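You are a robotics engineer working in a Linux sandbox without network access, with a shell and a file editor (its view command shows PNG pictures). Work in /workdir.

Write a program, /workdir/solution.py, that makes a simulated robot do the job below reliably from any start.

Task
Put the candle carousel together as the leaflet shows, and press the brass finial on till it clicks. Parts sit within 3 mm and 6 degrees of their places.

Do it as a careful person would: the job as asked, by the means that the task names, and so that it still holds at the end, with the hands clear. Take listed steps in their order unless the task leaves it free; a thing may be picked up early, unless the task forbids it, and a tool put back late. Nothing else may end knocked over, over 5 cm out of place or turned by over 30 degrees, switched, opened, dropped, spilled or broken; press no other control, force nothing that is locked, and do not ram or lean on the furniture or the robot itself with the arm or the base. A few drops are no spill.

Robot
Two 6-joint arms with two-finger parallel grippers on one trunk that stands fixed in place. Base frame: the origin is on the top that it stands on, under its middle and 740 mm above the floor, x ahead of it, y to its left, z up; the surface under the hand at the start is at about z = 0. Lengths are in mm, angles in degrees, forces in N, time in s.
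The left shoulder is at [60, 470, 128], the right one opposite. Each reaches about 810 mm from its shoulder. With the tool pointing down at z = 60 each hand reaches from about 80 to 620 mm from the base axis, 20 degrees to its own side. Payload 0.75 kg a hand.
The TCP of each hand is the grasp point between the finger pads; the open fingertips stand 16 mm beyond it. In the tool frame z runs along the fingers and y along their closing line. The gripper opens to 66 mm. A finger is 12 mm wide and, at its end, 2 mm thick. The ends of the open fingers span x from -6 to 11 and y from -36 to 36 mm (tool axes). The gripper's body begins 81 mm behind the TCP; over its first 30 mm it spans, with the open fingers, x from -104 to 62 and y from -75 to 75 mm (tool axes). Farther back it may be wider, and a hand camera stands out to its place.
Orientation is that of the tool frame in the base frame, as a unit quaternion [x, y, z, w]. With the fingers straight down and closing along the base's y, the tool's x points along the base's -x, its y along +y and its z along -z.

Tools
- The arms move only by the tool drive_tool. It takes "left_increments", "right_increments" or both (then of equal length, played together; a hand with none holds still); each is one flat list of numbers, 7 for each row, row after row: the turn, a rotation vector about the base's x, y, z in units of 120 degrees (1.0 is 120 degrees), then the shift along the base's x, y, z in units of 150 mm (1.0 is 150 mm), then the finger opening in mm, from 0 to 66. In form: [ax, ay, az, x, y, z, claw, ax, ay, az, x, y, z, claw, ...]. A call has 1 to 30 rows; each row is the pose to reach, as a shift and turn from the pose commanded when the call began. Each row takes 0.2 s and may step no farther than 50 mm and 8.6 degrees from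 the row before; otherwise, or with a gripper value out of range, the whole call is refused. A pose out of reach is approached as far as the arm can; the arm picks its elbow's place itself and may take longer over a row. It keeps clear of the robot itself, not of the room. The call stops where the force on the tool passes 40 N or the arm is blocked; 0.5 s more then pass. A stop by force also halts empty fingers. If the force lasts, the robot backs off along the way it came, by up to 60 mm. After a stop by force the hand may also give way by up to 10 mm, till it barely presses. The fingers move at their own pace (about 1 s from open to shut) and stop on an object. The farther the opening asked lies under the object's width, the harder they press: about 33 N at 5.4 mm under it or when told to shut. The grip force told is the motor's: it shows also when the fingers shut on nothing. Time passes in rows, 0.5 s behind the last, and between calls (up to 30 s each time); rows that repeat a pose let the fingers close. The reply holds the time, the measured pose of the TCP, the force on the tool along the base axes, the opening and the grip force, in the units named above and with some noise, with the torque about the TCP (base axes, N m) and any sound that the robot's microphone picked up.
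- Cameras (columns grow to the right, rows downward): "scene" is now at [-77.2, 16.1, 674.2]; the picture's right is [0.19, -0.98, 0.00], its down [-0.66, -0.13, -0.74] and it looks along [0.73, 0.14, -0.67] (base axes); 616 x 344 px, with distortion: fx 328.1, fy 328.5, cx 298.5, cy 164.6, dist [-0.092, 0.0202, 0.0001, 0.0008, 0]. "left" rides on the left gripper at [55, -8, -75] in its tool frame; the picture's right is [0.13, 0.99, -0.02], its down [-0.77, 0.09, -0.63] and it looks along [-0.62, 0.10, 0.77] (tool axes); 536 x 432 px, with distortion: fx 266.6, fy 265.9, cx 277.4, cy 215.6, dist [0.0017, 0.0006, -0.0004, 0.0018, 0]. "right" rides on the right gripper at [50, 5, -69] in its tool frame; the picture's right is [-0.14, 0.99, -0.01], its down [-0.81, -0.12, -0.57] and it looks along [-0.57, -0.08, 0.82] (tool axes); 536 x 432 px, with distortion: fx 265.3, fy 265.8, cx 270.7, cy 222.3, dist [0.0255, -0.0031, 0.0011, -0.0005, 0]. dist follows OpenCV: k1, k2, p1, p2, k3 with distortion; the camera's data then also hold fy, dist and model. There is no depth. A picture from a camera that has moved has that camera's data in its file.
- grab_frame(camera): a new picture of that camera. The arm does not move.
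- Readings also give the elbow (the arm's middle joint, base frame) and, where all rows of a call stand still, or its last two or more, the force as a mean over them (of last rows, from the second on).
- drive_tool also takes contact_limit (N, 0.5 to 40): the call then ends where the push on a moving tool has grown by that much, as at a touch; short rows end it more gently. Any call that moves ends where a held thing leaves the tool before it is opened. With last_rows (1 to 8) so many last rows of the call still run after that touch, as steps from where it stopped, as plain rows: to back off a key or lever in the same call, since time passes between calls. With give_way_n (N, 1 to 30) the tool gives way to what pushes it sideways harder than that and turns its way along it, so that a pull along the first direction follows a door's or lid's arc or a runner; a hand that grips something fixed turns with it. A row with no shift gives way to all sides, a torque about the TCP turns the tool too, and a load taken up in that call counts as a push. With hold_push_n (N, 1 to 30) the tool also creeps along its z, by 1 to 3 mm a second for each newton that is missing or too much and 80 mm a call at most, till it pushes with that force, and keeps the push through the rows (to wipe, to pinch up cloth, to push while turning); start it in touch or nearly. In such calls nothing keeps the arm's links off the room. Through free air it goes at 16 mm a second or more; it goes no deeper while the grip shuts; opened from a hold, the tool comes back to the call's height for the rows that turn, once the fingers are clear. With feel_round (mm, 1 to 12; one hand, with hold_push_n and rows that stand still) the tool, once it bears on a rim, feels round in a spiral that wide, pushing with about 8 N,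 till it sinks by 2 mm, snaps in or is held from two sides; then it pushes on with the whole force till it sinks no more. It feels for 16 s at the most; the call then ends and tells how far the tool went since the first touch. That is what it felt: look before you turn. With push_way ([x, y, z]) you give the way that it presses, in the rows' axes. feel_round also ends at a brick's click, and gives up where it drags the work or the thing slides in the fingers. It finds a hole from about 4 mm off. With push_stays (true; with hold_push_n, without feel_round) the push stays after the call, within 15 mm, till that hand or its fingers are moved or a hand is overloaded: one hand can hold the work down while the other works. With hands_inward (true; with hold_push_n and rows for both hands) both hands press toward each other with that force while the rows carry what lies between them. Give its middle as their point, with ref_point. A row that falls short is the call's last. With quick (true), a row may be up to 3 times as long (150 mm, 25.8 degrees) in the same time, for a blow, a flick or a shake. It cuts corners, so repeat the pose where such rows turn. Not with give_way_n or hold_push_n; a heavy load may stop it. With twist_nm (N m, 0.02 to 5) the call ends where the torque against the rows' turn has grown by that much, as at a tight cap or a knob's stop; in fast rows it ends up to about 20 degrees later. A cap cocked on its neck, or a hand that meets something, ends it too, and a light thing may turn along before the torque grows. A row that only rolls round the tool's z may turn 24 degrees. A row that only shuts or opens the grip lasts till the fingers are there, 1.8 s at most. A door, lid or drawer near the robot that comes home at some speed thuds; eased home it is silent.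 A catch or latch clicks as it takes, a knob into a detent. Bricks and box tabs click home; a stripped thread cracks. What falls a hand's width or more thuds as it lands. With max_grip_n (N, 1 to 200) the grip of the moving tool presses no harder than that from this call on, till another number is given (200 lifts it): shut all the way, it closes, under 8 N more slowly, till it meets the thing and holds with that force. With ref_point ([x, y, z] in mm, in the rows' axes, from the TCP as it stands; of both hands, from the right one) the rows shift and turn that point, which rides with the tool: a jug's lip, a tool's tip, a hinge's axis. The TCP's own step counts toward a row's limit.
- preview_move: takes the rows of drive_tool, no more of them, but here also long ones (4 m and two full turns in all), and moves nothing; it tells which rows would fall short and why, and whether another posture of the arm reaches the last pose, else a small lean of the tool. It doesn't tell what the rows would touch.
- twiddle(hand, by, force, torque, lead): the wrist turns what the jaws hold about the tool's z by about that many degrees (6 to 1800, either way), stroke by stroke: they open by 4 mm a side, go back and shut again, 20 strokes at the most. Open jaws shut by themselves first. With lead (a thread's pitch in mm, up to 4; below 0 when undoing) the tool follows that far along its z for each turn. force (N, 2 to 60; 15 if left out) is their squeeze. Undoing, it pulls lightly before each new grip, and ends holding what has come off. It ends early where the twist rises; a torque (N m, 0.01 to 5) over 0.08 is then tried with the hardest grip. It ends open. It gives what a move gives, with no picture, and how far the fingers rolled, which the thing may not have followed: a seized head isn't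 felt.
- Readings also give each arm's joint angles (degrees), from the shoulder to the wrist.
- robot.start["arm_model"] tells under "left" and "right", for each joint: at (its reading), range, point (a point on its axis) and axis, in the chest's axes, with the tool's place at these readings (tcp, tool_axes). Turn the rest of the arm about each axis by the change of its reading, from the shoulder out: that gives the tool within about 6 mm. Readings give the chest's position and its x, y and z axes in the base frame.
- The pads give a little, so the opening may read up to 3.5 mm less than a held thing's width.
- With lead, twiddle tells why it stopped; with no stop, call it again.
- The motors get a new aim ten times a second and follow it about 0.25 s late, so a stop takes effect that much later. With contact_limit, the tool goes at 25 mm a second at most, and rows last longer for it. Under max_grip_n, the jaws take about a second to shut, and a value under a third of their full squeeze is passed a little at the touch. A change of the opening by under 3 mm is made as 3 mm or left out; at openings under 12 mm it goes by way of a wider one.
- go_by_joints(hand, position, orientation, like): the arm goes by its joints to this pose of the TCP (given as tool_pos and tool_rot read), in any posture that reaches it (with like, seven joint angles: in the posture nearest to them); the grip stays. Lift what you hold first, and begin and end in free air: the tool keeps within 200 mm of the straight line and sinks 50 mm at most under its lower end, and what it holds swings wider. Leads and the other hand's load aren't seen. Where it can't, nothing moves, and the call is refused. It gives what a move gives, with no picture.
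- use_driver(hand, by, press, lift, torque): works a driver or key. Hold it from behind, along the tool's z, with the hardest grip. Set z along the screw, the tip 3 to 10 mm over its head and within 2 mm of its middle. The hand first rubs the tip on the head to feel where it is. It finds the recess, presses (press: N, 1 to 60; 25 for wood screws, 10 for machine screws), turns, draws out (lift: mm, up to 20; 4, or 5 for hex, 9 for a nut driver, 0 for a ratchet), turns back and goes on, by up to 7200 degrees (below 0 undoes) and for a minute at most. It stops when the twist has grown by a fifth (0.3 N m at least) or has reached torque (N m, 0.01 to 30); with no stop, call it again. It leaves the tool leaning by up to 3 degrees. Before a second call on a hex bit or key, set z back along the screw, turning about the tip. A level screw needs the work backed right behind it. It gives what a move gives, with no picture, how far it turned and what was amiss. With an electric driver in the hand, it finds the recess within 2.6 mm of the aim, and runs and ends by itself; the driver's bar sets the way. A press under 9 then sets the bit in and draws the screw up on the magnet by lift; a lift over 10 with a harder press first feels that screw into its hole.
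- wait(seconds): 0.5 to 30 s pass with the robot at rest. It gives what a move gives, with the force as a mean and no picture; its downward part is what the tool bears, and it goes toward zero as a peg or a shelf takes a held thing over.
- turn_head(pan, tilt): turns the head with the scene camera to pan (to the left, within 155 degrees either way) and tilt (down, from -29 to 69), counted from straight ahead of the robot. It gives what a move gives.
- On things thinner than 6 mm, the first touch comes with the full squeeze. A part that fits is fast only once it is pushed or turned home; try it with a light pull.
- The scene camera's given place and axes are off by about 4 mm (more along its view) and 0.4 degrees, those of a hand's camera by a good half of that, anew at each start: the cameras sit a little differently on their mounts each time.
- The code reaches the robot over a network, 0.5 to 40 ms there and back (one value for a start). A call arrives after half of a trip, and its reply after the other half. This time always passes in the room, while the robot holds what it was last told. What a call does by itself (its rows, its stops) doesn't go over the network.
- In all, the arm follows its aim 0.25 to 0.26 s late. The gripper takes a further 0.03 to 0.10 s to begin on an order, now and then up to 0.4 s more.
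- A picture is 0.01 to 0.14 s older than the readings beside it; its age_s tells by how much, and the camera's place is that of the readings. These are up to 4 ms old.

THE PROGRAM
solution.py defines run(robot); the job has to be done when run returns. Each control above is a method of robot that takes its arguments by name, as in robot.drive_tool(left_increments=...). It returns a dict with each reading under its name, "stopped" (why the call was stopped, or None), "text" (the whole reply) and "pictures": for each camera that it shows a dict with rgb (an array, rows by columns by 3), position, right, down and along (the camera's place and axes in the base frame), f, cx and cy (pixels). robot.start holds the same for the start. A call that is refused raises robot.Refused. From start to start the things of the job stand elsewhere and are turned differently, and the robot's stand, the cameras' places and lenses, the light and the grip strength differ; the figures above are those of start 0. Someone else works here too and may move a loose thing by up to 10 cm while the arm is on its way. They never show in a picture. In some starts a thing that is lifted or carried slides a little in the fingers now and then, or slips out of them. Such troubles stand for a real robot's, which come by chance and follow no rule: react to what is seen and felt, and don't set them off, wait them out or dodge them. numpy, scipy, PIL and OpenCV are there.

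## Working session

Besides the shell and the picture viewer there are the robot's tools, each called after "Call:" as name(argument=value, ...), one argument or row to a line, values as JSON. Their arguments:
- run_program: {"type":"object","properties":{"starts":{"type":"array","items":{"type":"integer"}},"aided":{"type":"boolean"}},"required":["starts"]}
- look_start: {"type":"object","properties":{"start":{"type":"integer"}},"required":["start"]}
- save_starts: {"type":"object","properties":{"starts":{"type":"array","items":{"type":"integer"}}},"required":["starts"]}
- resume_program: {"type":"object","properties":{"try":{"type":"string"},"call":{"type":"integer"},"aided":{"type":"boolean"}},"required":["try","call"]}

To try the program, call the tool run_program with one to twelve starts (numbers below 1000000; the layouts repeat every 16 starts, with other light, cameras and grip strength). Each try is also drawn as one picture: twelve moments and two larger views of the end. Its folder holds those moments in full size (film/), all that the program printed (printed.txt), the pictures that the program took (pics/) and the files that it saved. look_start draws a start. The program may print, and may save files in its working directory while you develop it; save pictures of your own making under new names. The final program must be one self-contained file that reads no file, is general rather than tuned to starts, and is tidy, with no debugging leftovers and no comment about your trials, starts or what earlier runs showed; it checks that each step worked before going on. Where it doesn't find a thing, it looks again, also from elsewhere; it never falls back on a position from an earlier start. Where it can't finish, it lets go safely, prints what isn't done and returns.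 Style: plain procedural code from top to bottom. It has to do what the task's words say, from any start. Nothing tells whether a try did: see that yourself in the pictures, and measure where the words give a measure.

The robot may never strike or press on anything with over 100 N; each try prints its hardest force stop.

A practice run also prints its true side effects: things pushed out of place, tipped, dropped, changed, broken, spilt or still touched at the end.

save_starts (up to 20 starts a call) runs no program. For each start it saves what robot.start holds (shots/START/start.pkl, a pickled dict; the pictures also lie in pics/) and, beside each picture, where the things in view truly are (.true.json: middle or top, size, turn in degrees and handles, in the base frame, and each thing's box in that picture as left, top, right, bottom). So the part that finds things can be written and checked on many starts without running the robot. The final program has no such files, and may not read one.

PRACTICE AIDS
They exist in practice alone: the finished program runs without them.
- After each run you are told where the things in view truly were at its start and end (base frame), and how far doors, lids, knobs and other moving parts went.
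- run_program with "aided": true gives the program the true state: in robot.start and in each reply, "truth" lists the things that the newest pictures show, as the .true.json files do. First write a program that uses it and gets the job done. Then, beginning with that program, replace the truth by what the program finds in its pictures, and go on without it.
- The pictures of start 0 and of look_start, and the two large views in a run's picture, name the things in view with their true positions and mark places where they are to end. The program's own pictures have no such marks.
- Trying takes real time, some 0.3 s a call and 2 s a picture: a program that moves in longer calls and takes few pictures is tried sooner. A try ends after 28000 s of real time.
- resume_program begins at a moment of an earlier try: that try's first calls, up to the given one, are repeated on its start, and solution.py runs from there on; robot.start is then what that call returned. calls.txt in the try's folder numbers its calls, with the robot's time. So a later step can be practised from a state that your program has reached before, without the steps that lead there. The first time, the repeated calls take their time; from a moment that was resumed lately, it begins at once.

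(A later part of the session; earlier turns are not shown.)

Call:
run_program(
  starts=[120,121,122,123,124,125,126,127],
)

```text
start 120: the program ran to its end; ended at 2159 s after 1559 calls; force stops 0; side effects: none; picture: runs/023_start120/film.png
truly, at the start (base frame, mm): carousel base middle [463.0, -82.0, 13.0], turned 76.0 degrees; turned pillar middle [328.0, -432.0, 61.0], turned 83.0 degrees; little candle middle [388.0, -439.0, 33.0], turned 83.0 degrees; turned pillar middle [335.0, -377.0, 61.0], turned 83.0 degrees; little candle middle [395.0, -384.0, 33.0], turned 83.0 degrees; turned pillar middle [341.0, -321.0, 61.0], turned 83.0 degrees; little candle middle [401.0, -328.0, 33.0], turned 83.0 degrees; turned pillar middle [348.0, -266.0, 61.0], turned 83.0 degrees; little candle middle [408.0, -273.0, 33.0], turned 83.0 degrees; spindle turntable middle [506.0, -433.0, 70.0], turned 83.0 degrees; top cross middle [520.0, -312.0, 13.0], turned 83.0 degrees; little fir tree middle [488.0, 394.0, 25.0], turned 163.0 degrees; toadstool middle [409.0, 385.0, 17.0], turned -129.0 degrees; vane hub middle [620.0, 381.0, 0.0], turned -40.0 degrees; carousel vane middle [445.0, 123.0, 19.0], turned 177.0 degrees; carousel vane middle [449.0, 181.0, 19.0], turned 177.0 degrees
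truly, at the end (base frame, mm): carousel base middle [412.0, -20.0, 13.0], turned 142.0 degrees; turned pillar middle [420.0, -82.0, 64.0], turned -90.0 degrees; little candle middle [348.0, 29.0, 50.0], turned -40.0 degrees; turned pillar middle [405.0, 41.0, 64.0], turned 115.0 degrees; little candle middle [364.0, -84.0, 50.0], turned -12.0 degrees; turned pillar middle [351.0, -28.0, 64.0], turned -84.0 degrees; little candle middle [461.0, 43.0, 50.0], turned 113.0 degrees; turned pillar middle [473.0, -12.0, 64.0], turned -4.0 degrees; little candle middle [476.0, -69.0, 50.0], turned -41.0 degrees; spindle turntable middle [413.0, -20.0, 87.0], turned 99.0 degrees; top cross middle [413.0, -20.0, 116.0], turned 142.0 degrees; little fir tree middle [408.0, 8.0, 51.0], turned -110.0 degrees; toadstool middle [418.0, -49.0, 43.0], turned 52.0 degrees; vane hub middle [413.0, -20.0, 140.0], turned -178.0 degrees; carousel vane middle [441.0, 35.0, 148.0], turned 62.0 degrees; carousel vane middle [351.0, -23.0, 148.0], turned -178.0 degrees
Looking again, as no grip reaches the pillar.
Looking again, as the hub is not where it was put.
Looking again, as no grip reaches the vane.
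Looking again, as the vane is not where it was put.
Looking again, as the vane was not found.
Looking again, as the vane is not where it was put.
Looking again, as the vane is not where it was put.
The carousel is complete and the finial has clicked.

start 121: the program ran to its end; ended at 1342 s after 1029 calls; force stops 0; side effects: none; picture: runs/023_start121/film.png
truly, at the start (base frame, mm): carousel base middle [391.0, 91.0, 15.0], turned 93.0 degrees; turned pillar middle [375.0, -296.0, 65.0], turned 91.0 degrees; little candle middle [438.0, -294.0, 36.0], turned 91.0 degrees; turned pillar middle [374.0, -237.0, 65.0], turned 91.0 degrees; little candle middle [437.0, -236.0, 36.0], turned 91.0 degrees; turned pillar middle [372.0, -178.0, 65.0], turned 91.0 degrees; little candle middle [436.0, -177.0, 36.0], turned 91.0 degrees; turned pillar middle [371.0, -120.0, 65.0], turned 91.0 degrees; little candle middle [435.0, -118.0, 36.0], turned 89.0 degrees; spindle turntable middle [560.0, -270.0, 75.0], turned 91.0 degrees; top cross middle [557.0, -143.0, 15.0], turned 91.0 degrees; little fir tree middle [506.0, 532.0, 27.0], turned 176.0 degrees; toadstool middle [550.0, 539.0, 19.0], turned -165.0 degrees; vane hub middle [277.0, 522.0, 1.0], turned -21.0 degrees; carousel vane middle [373.0, 260.0, 21.0], turned -177.0 degrees; carousel vane middle [370.0, 320.0, 21.0], turned -177.0 degrees
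truly, at the end (base frame, mm): carousel base middle [389.0, 40.0, 15.0], turned -37.0 degrees; turned pillar middle [453.0, 49.0, 68.0], turned -108.0 degrees; little candle middle [440.0, 106.0, 54.0], turned -160.0 degrees; turned pillar middle [324.0, 30.0, 68.0], turned -142.0 degrees; little candle middle [456.0, -10.0, 53.0], turned 46.0 degrees; turned pillar middle [379.0, 104.0, 68.0], turned 105.0 degrees; little candle middle [321.0, 91.0, 54.0], turned 7.0 degrees; turned pillar middle [398.0, -24.0, 68.0], turned -111.0 degrees; little candle middle [336.0, -27.0, 55.0], turned 76.0 degrees; spindle turntable middle [389.0, 40.0, 93.0], turned -91.0 degrees; top cross middle [389.0, 40.0, 123.0], turned 143.0 degrees; little fir tree middle [388.0, 10.0, 55.0], turned -79.0 degrees; toadstool middle [390.0, 70.0, 46.0], turned 64.0 degrees; vane hub middle [389.0, 40.0, 148.0], turned 121.0 degrees; carousel vane middle [324.0, 39.0, 157.0], turned -179.0 degrees; carousel vane middle [421.0, 96.0, 157.0], turned 61.0 degrees
Looking again, as the other hand finds no place to watch from.
The carousel is complete and the finial has clicked.

start 122: the program ran to its end; ended at 1710 s after 1294 calls; force stops 0; side effects: none; picture: runs/023_start122/film.png
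truly, at the start (base frame, mm): carousel base middle [528.0, -101.0, 17.0], turned 82.0 degrees; turned pillar middle [423.0, -437.0, 66.0], turned 88.0 degrees; little candle middle [484.0, -439.0, 38.0], turned 88.0 degrees; turned pillar middle [425.0, -380.0, 66.0], turned 88.0 degrees; little candle middle [486.0, -382.0, 38.0], turned 88.0 degrees; turned pillar middle [427.0, -323.0, 66.0], turned 88.0 degrees; little candle middle [488.0, -325.0, 38.0], turned 88.0 degrees; turned pillar middle [429.0, -266.0, 66.0], turned 42.0 degrees; little candle middle [490.0, -269.0, 38.0], turned 29.0 degrees; spindle turntable middle [603.0, -422.0, 76.0], turned 88.0 degrees; top cross middle [607.0, -299.0, 17.0], turned 88.0 degrees; little fir tree middle [609.0, 373.0, 30.0], turned -115.0 degrees; toadstool middle [488.0, 380.0, 21.0], turned -123.0 degrees; vane hub middle [681.0, 397.0, 4.0], turned 172.0 degrees; carousel vane middle [520.0, 74.0, 8.0], turned 11.0 degrees; carousel vane middle [471.0, 179.0, 23.0], turned 179.0 degrees
truly, at the end (base frame, mm): carousel base middle [454.0, -58.0, 17.0], turned 122.0 degrees; turned pillar middle [515.0, -72.0, 69.0], turned 152.0 degrees; little candle middle [523.0, -15.0, 55.0], turned 130.0 degrees; turned pillar middle [393.0, -44.0, 69.0], turned 59.0 degrees; little candle middle [386.0, -102.0, 55.0], turned 138.0 degrees; turned pillar middle [440.0, -119.0, 69.0], turned 38.0 degrees; little candle middle [411.0, 12.0, 56.0], turned 0.0 degrees; turned pillar middle [467.0, 3.0, 69.0], turned 165.0 degrees; little candle middle [498.0, -126.0, 57.0], turned 136.0 degrees; spindle turntable middle [454.0, -58.0, 93.0], turned -99.0 degrees; top cross middle [454.0, -58.0, 122.0], turned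 -148.0 degrees; little fir tree middle [458.0, -29.0, 56.0], turned -83.0 degrees; toadstool middle [450.0, -87.0, 48.0], turned 161.0 degrees; vane hub middle [454.0, -58.0, 147.0], turned -176.0 degrees; carousel vane middle [419.0, -6.0, 155.0], turned 124.0 degrees; carousel vane middle [427.0, -114.0, 155.0], turned -116.0 degrees
Looking again, as a pose is out of the right arm's reach.
Looking again, as the hub is not where it was put.
Looking again, as the vane is not where it was put.
The carousel is complete and the finial has clicked.

start 123: the program ran to its end; ended at 1572 s after 1215 calls; force stops 0; side effects: none; picture: runs/023_start123/film.png
truly, at the start (base frame, mm): carousel base middle [448.0, 32.0, 12.0], turned 85.0 degrees; turned pillar middle [374.0, -327.0, 62.0], turned 90.0 degrees; little candle middle [437.0, -328.0, 33.0], turned 90.0 degrees; turned pillar middle [374.0, -269.0, 62.0], turned 90.0 degrees; little candle middle [438.0, -269.0, 33.0], turned 90.0 degrees; turned pillar middle [375.0, -210.0, 62.0], turned 90.0 degrees; little candle middle [438.0, -210.0, 33.0], turned 90.0 degrees; turned pillar middle [375.0, -151.0, 62.0], turned 106.0 degrees; little candle middle [414.0, -141.0, 33.0], turned -73.0 degrees; spindle turntable middle [560.0, -307.0, 73.0], turned 90.0 degrees; top cross middle [561.0, -180.0, 12.0], turned 90.0 degrees; little fir tree middle [440.0, 389.0, 32.0], turned -162.0 degrees; toadstool middle [613.0, 504.0, 16.0], turned -111.0 degrees; vane hub middle [479.0, 497.0, -2.0], turned 94.0 degrees; carousel vane middle [478.0, 205.0, 18.0], turned -168.0 degrees; carousel vane middle [481.0, 262.0, 18.0], turned -169.0 degrees
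truly, at the end (base frame, mm): carousel base middle [418.0, 13.0, 12.0], turned -20.0 degrees; turned pillar middle [477.0, 41.0, 65.0], turned -86.0 degrees; little candle middle [447.0, 91.0, 51.0], turned -106.0 degrees; turned pillar middle [359.0, -15.0, 65.0], turned -144.0 degrees; little candle middle [388.0, -66.0, 52.0], turned -36.0 degrees; turned pillar middle [391.0, 72.0, 65.0], turned -140.0 degrees; little candle middle [497.0, -16.0, 51.0], turned -96.0 degrees; turned pillar middle [446.0, -46.0, 65.0], turned 65.0 degrees; little candle middle [339.0, 42.0, 51.0], turned -119.0 degrees; spindle turntable middle [418.0, 13.0, 90.0], turned 117.0 degrees; top cross middle [418.0, 13.0, 121.0], turned 70.0 degrees; toadstool middle [404.0, 40.0, 44.0], turned 70.0 degrees; vane hub middle [418.0, 13.0, 146.0], turned -176.0 degrees; carousel vane middle [390.0, -45.0, 154.0], turned -116.0 degrees; carousel vane middle [382.0, 66.0, 154.0], turned 124.0 degrees; carousel vane middle [447.0, 71.0, 154.0], turned 64.0 degrees
Looking again, as the vane is not where it was.
The carousel is complete and the finial has clicked.

start 124: the program ran to its end; ended at 1449 s after 1110 calls; force stops 0; side effects: none; picture: runs/023_start124/film.png
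truly, at the start (base frame, mm): carousel base middle [437.0, 17.0, 14.0], turned 99.0 degrees; turned pillar middle [422.0, -344.0, 64.0], turned 91.0 degrees; little candle middle [485.0, -343.0, 35.0], turned 91.0 degrees; turned pillar middle [421.0, -286.0, 64.0], turned 91.0 degrees; little candle middle [484.0, -285.0, 35.0], turned 91.0 degrees; turned pillar middle [420.0, -228.0, 64.0], turned 91.0 degrees; little candle middle [483.0, -227.0, 35.0], turned 91.0 degrees; turned pillar middle [420.0, -169.0, 64.0], turned -151.0 degrees; little candle middle [483.0, -168.0, 35.0], turned 108.0 degrees; spindle turntable middle [606.0, -320.0, 74.0], turned 91.0 degrees; top cross middle [604.0, -194.0, 14.0], turned 91.0 degrees; little fir tree middle [412.0, 490.0, 26.0], turned 42.0 degrees; toadstool middle [337.0, 463.0, 18.0], turned 147.0 degrees; vane hub middle [501.0, 507.0, 0.0], turned -8.0 degrees; carousel vane middle [643.0, 157.0, 0.0], turned 1.0 degrees; carousel vane middle [436.0, 277.0, 20.0], turned -117.0 degrees
truly, at the end (base frame, mm): carousel base middle [425.0, -3.0, 14.0], turned -18.0 degrees; turned pillar middle [368.0, -32.0, 67.0], turned -104.0 degrees; little candle middle [398.0, -81.0, 54.0], turned -19.0 degrees; turned pillar middle [483.0, 26.0, 67.0], turned -115.0 degrees; little candle middle [453.0, 75.0, 53.0], turned -47.0 degrees; turned pillar middle [454.0, -60.0, 67.0], turned 174.0 degrees; little candle middle [504.0, -30.0, 53.0], turned 63.0 degrees; turned pillar middle [396.0, 55.0, 67.0], turned -101.0 degrees; little candle middle [346.0, 24.0, 53.0], turned 43.0 degrees; spindle turntable middle [425.0, -3.0, 91.0], turned -85.0 degrees; top cross middle [426.0, -2.0, 122.0], turned 72.0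 degrees; little fir tree middle [428.0, -33.0, 54.0], turned 42.0 degrees; toadstool middle [423.0, 27.0, 45.0], turned -90.0 degrees; vane hub middle [425.0, -3.0, 147.0], turned -115.0 degrees; carousel vane middle [452.0, 55.0, 155.0], turned 65.0 degrees; carousel vane middle [489.0, 2.0, 155.0], turned 5.0 degrees
Looking again, as the fingers missed the vane.
The carousel is complete and the finial has clicked.

start 125: the program ran to its end; ended at 1740 s after 1324 calls; force stops 0; side effects: none; picture: runs/023_start125/film.png
truly, at the start (base frame, mm): carousel base middle [467.0, -42.0, 16.0], turned 99.0 degrees; turned pillar middle [434.0, -395.0, 64.0], turned 89.0 degrees; little candle middle [496.0, -396.0, 36.0], turned 89.0 degrees; turned pillar middle [435.0, -338.0, 64.0], turned 89.0 degrees; little candle middle [496.0, -339.0, 36.0], turned 89.0 degrees; turned pillar middle [435.0, -282.0, 64.0], turned 89.0 degrees; little candle middle [497.0, -282.0, 36.0], turned 89.0 degrees; turned pillar middle [456.0, -212.0, 63.0], turned 127.0 degrees; spindle turntable middle [614.0, -376.0, 74.0], turned 89.0 degrees; top cross middle [616.0, -253.0, 16.0], turned 89.0 degrees; little fir tree middle [650.0, 412.0, 28.0], turned 77.0 degrees; toadstool middle [601.0, 455.0, 20.0], turned -70.0 degrees; vane hub middle [509.0, 448.0, 2.0], turned 25.0 degrees; carousel vane middle [456.0, 159.0, 22.0], turned -15.0 degrees; carousel vane middle [453.0, 218.0, 22.0], turned -177.0 degrees; carousel vane middle [450.0, 277.0, 22.0], turned -177.0 degrees
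truly, at the end (base frame, mm): carousel base middle [445.0, -8.0, 16.0], turned -33.0 degrees; turned pillar middle [384.0, -21.0, 67.0], turned -9.0 degrees; little candle middle [398.0, -75.0, 56.0], turned -34.0 degrees; turned pillar middle [432.0, 53.0, 67.0], turned -89.0 degrees; little candle middle [514.0, -52.0, 54.0], turned 61.0 degrees; turned pillar middle [507.0, 5.0, 67.0], turned 96.0 degrees; little candle middle [490.0, 60.0, 53.0], turned 82.0 degrees; turned pillar middle [459.0, -69.0, 67.0], turned 51.0 degrees; little candle middle [377.0, 36.0, 54.0], turned 87.0 degrees; spindle turntable middle [445.0, -8.0, 91.0], turned -94.0 degrees; top cross middle [446.0, -8.0, 121.0], turned 58.0 degrees; little fir tree middle [443.0, -37.0, 54.0], turned 143.0 degrees; toadstool middle [447.0, 21.0, 46.0], turned 170.0 degrees; vane hub middle [445.0, -8.0, 145.0], turned -52.0 degrees; carousel vane middle [406.0, 41.0, 153.0], turned 128.0 degrees; carousel vane middle [507.0, 2.0, 153.0], turned 8.0 degrees
Starting over, as the base is not where it was seen.
Starting over, as the base is not where it was seen.
Starting over, as the base is not where it was seen.
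Looking again, as the pillar is not where it was.
Looking again, as the hub is not where it was put.
Looking again, as a pose is out of the left arm's reach.
Looking again, as a pose is out of the left arm's reach.
The carousel is complete and the finial has clicked.

start 126: the program ran to its end; ended at 1677 s after 1256 calls; force stops 0; side effects: none; picture: runs/023_start126/film.png
truly, at the start (base frame, mm): carousel base middle [429.0, 7.0, 16.0], turned 95.0 degrees; turned pillar middle [422.0, -358.0, 66.0], turned 94.0 degrees; little candle middle [485.0, -354.0, 37.0], turned 94.0 degrees; turned pillar middle [418.0, -300.0, 66.0], turned 94.0 degrees; little candle middle [481.0, -296.0, 37.0], turned 94.0 degrees; turned pillar middle [414.0, -241.0, 66.0], turned 94.0 degrees; little candle middle [477.0, -237.0, 37.0], turned 94.0 degrees; turned pillar middle [410.0, -183.0, 66.0], turned -15.0 degrees; little candle middle [451.0, -183.0, 37.0], turned -152.0 degrees; spindle turntable middle [605.0, -325.0, 76.0], turned 94.0 degrees; top cross middle [597.0, -198.0, 16.0], turned 94.0 degrees; little fir tree middle [563.0, 472.0, 28.0], turned 18.0 degrees; toadstool middle [392.0, 372.0, 18.0], turned -75.0 degrees; vane hub middle [319.0, 457.0, 2.0], turned -171.0 degrees; carousel vane middle [428.0, 192.0, 22.0], turned -172.0 degrees; carousel vane middle [420.0, 252.0, 22.0], turned -172.0 degrees
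truly, at the end (base frame, mm): carousel base middle [421.0, -9.0, 16.0], turned -27.0 degrees; turned pillar middle [483.0, 11.0, 69.0], turned -126.0 degrees; little candle middle [461.0, 64.0, 55.0], turned -65.0 degrees; turned pillar middle [360.0, -29.0, 69.0], turned -101.0 degrees; little candle middle [496.0, -47.0, 54.0], turned 65.0 degrees; turned pillar middle [401.0, 52.0, 69.0], turned -65.0 degrees; little candle middle [382.0, -84.0, 56.0], turned 114.0 degrees; turned pillar middle [441.0, -71.0, 69.0], turned -57.0 degrees; little candle middle [347.0, 28.0, 55.0], turned 150.0 degrees; spindle turntable middle [421.0, -10.0, 94.0], turned -82.0 degrees; top cross middle [422.0, -9.0, 124.0], turned 153.0 degrees; little fir tree middle [417.0, 20.0, 56.0], turned -95.0 degrees; toadstool middle [426.0, -39.0, 48.0], turned 49.0 degrees; vane hub middle [422.0, -9.0, 149.0], turned -176.0 degrees; carousel vane middle [394.0, -68.0, 158.0], turned -116.0 degrees; carousel vane middle [486.0, -5.0, 158.0], turned 4.0 degrees
Looking again, as the spindle is not where it was.
Looking again, as the base is not where it was.
Looking again, as a pose is out of the right arm's reach.
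Looking again, as there is no place for the hub.
Looking again, as there is no place for the hub.
Looking again, as the hub is not where it was put.
The carousel is complete and the finial has clicked.

start 127: the program ran to its end; ended at 1583 s after 1228 calls; force stops 0; side effects: none; picture: runs/023_start127/film.png
truly, at the start (base frame, mm): carousel base middle [462.0, -2.0, 16.0], turned 106.0 degrees; turned pillar middle [346.0, -344.0, 64.0], turned 86.0 degrees; little candle middle [406.0, -349.0, 36.0], turned 86.0 degrees; turned pillar middle [350.0, -289.0, 64.0], turned 86.0 degrees; little candle middle [410.0, -293.0, 36.0], turned 86.0 degrees; turned pillar middle [354.0, -234.0, 64.0], turned 86.0 degrees; little candle middle [414.0, -238.0, 36.0], turned 86.0 degrees; turned pillar middle [358.0, -178.0, 64.0], turned -28.0 degrees; little candle middle [400.0, -185.0, 36.0], turned -45.0 degrees; spindle turntable middle [523.0, -337.0, 73.0], turned 86.0 degrees; top cross middle [532.0, -217.0, 16.0], turned 86.0 degrees; little fir tree middle [440.0, 455.0, 28.0], turned 107.0 degrees; toadstool middle [383.0, 467.0, 20.0], turned 73.0 degrees; vane hub middle [511.0, 470.0, 3.0], turned -85.0 degrees; carousel vane middle [453.0, 205.0, 22.0], turned -179.0 degrees; carousel vane middle [452.0, 262.0, 22.0], turned -179.0 degrees
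truly, at the end (base frame, mm): carousel base middle [413.0, -4.0, 16.0], turned 71.0 degrees; turned pillar middle [468.0, 24.0, 66.0], turned -97.0 degrees; little candle middle [439.0, 71.0, 53.0], turned -106.0 degrees; turned pillar middle [357.0, -31.0, 66.0], turned -115.0 degrees; little candle middle [488.0, -30.0, 53.0], turned 51.0 degrees; turned pillar middle [386.0, 51.0, 66.0], turned 174.0 degrees; little candle middle [387.0, -78.0, 54.0], turned -47.0 degrees; turned pillar middle [440.0, -59.0, 66.0], turned 67.0 degrees; little candle middle [338.0, 22.0, 52.0], turned -93.0 degrees; spindle turntable middle [413.0, -4.0, 90.0], turned -177.0 degrees; top cross middle [413.0, -3.0, 119.0], turned 71.0 degrees; little fir tree middle [442.0, -2.0, 54.0], turned 83.0 degrees; vane hub middle [413.0, -4.0, 143.0], turned -1.0 degrees; carousel vane middle [352.0, -3.0, 151.0], turned 179.0 degrees; carousel vane middle [382.0, -56.0, 151.0], turned -121.0 degrees; carousel vane middle [474.0, -5.0, 150.0], turned -1.0 degrees
The carousel is complete and the finial has clicked.
```

```bash
cd /workdir && cp -r dev/src dev/src_023 && ls runs/023_start122 | head -30 && ls runs/023_start122/film runs/023_start122/pics | head -40 && grep -h END runs/023_start12*/log.txt | sed 's/np.float64//g; s/[()]//g' | cut -c1-600
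```

```text
calls.txt
film
film.png
log.txt
motion.pkl
pics
printed.txt
replies.pkl
snaps.pkl
solution.py
world_0055_survey.pkl
world_0618_trouble.pkl
world_0631_survey.pkl
world_0740_trouble.pkl
world_0753_survey.pkl
world_0820_trouble.pkl
world_0832_survey.pkl
world_0848_survey.pkl
world_1292_survey.pkl
world_1294_end.pkl
runs/023_start122/film:
00_0s.png
01_28s.png
02_133s.png
03_212s.png
04_398s.png
05_612s.png
06_818s.png
07_966s.png
08_1194s.png
09_1344s.png
10_1624s.png
11_1710s.png

runs/023_start122/pics:
000_left.json
000_left.png
000_right.json
000_right.png
000_scene.json
000_scene.png
002_left.json
002_left.png
003_right.json
003_right.png
008_scene.json
008_scene.png
010_left.json
010_left.png
013_left.json
013_left.png
015_left.json
015_left.png
019_right.json
019_right.png
021_right.json
021_right.png
023_right.json
023_right.png
026_scene.json
#1559 END ['spindle', -0.2, 0.0, 'tree', -0.1, -0.0, 'toadstool', 0.2, -0.0, 'pillar', -0.0, 0.0, 'pillar', -0.1, 0.0, 'pillar', -0.1, -0.0, 'pillar', -0.1, 0.0, 'candle', 0.1, 0.0, 'candle', -0.0, -0.0, 'candle', 0.0, 0.0, 'candle', 0.2, 0.0, 'cross', -0.4, -0.0, 'hub', 0.4, -0.0, 'vane', 0.4, -0.4, 'vane', 0.3, -0.5, 'vane', 0.5, -0.4, 'vane', 0.3, -0.4, 'vane', 0.5, -0.3, 'vane', 0.4, -0.4, 'finial', 0.4, 0.0]
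#1029 END ['spindle', 0.2, 0.0, 'tree', -0.0, -0.0, 'toadstool', 0.2, 0.0, 'pillar', 0.1, 0.0, 'pillar', 0.0, -0.0, 'pillar', 0.1, 0.0, 'pillar', 0.1, -0.0, 'candle', 0.4, 0.0, 'candle', 0.2, -0.0, 'candle', 0.3, 0.0, 'candle', 0.1, 0.0, 'cross', -0.2, -0.2, 'hub', 0.2, -0.0, 'vane', 0.3, 0.6, 'vane', 0.4, 0.1, 'vane', 0.4, -0.0, 'vane', 0.4, 0.0, 'vane', 0.1, 0.2, 'vane', 0.5, 0.1, 'finial', 0.3, -0.0]
#1294 END ['spindle', -0.0, -0.0, 'tree', -0.0, 0.0, 'toadstool', 0.3, 0.0, 'pillar', -0.0, -0.0, 'pillar', 0.0, -0.0, 'pillar', 0.0, -0.0, 'pillar', -0.0, 0.0, 'candle', 0.1, -0.0, 'candle', 0.2, -0.0, 'candle', 0.2, -0.0, 'candle', -0.0, 0.0, 'cross', -0.2, -0.1, 'hub', 0.4, 0.0, 'vane', 0.3, 0.2, 'vane', 0.6, 0.2, 'vane', 0.4, 0.4, 'vane', 0.6, 0.2, 'vane', 0.5, 0.3, 'vane', 0.5, 0.0, 'finial', 0.6, -0.0]
#1215 END ['spindle', -0.3, 0.0, 'tree', 0.1, 0.0, 'toadstool', 0.3, 0.0, 'pillar', -0.1, 0.0, 'pillar', -0.1, 0.0, 'pillar', -0.1, 0.0, 'pillar', -0.2, -0.0, 'candle', 0.1, -0.0, 'candle', 0.0, 0.0, 'candle', 0.5, -0.0, 'candle', 0.1, -0.0, 'cross', -0.6, -0.1, 'hub', 0.1, -0.0, 'vane', 0.5, -0.7, 'vane', 0.4, -0.4, 'vane', 0.4, -0.5, 'vane', 0.6, -0.4, 'vane', 0.6, -0.5, 'vane', 0.4, -0.5, 'finial', 0.3, -0.0]
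#1110 END ['spindle', -0.1, 0.0, 'tree', -0.2, -0.0, 'toadstool', 0.2, 0.0, 'pillar', 0.0, 0.0, 'pillar', 0.1, -0.0, 'pillar', 0.1, -0.0, 'pillar', -0.1, 0.0, 'candle', 0.2, -0.0, 'candle', 0.3, 0.0, 'candle', 0.2, 0.0, 'candle', 0.0, 0.0, 'cross', -0.3, 0.1, 'hub', 0.3, 0.0, 'vane', 0.5, -0.5, 'vane', 0.2, -0.2, 'vane', 0.6, -0.3, 'vane', 0.4, -0.5, 'vane', 0.5, -0.2, 'vane', 0.4, -0.2, 'finial', 0.3, 0.0]
#1324 END ['spindle', -0.1, -0.0, 'tree', 0.0, -0.0, 'toadstool', 0.4, 0.0, 'pillar', 0.0, 0.0, 'pillar', -0.0, 0.0, 'pillar', -0.0, -0.0, 'pillar', 0.0, -0.0, 'candle', 0.0, -0.0, 'candle', 0.2, 0.0, 'candle', 0.1, 0.0, 'candle', 0.1, -0.0, 'cross', -0.3, 0.2, 'hub', 0.4, -0.0, 'vane', 0.3, 0.4, 'vane', 0.5, 0.4, 'vane', 0.6, 0.5, 'vane', 0.6, 0.6, 'vane', 0.4, 0.3, 'vane', 0.5, 0.1, 'finial', 0.5, -0.0]
#1256 END ['spindle', -0.1, -0.0, 'tree', -0.2, 0.0, 'toadstool', 0.4, -0.0, 'pillar', 0.0, -0.0, 'pillar', 0.0, -0.0, 'pillar', 0.0, 0.0, 'pillar', -0.0, -0.0, 'candle', 0.2, 0.0, 'candle', 0.3, 0.0, 'candle', 0.6, -0.0, 'candle', 0.1, 0.0, 'cross', -0.3, -0.3, 'hub', 0.5, 0.0, 'vane', 0.4, 0.1, 'vane', 0.4, -0.3, 'vane', 0.4, -0.3, 'vane', 0.2, -0.2, 'vane', 0.5, -0.5, 'vane', 0.6, -0.1, 'finial', 0.5, -0.0]
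#1228 END ['spindle', -0.3, 0.0, 'tree', -0.0, 0.0, 'toadstool', 0.4, -0.0, 'pillar', -0.1, 0.0, 'pillar', -0.1, -0.0, 'pillar', -0.0, -0.0, 'pillar', -0.0, -0.0, 'candle', 0.3, 0.0, 'candle', 0.1, -0.0, 'candle', 0.3, 0.0, 'candle', 0.0, 0.0, 'cross', -0.4, 0.0, 'hub', 0.4, 0.0, 'vane', 0.6, -0.2, 'vane', 0.6, -0.4, 'vane', 0.5, -0.3, 'vane', 0.6, -0.4, 'vane', 0.5, -0.2, 'vane', 0.5, -0.3, 'finial', 0.6, -0.0]
```

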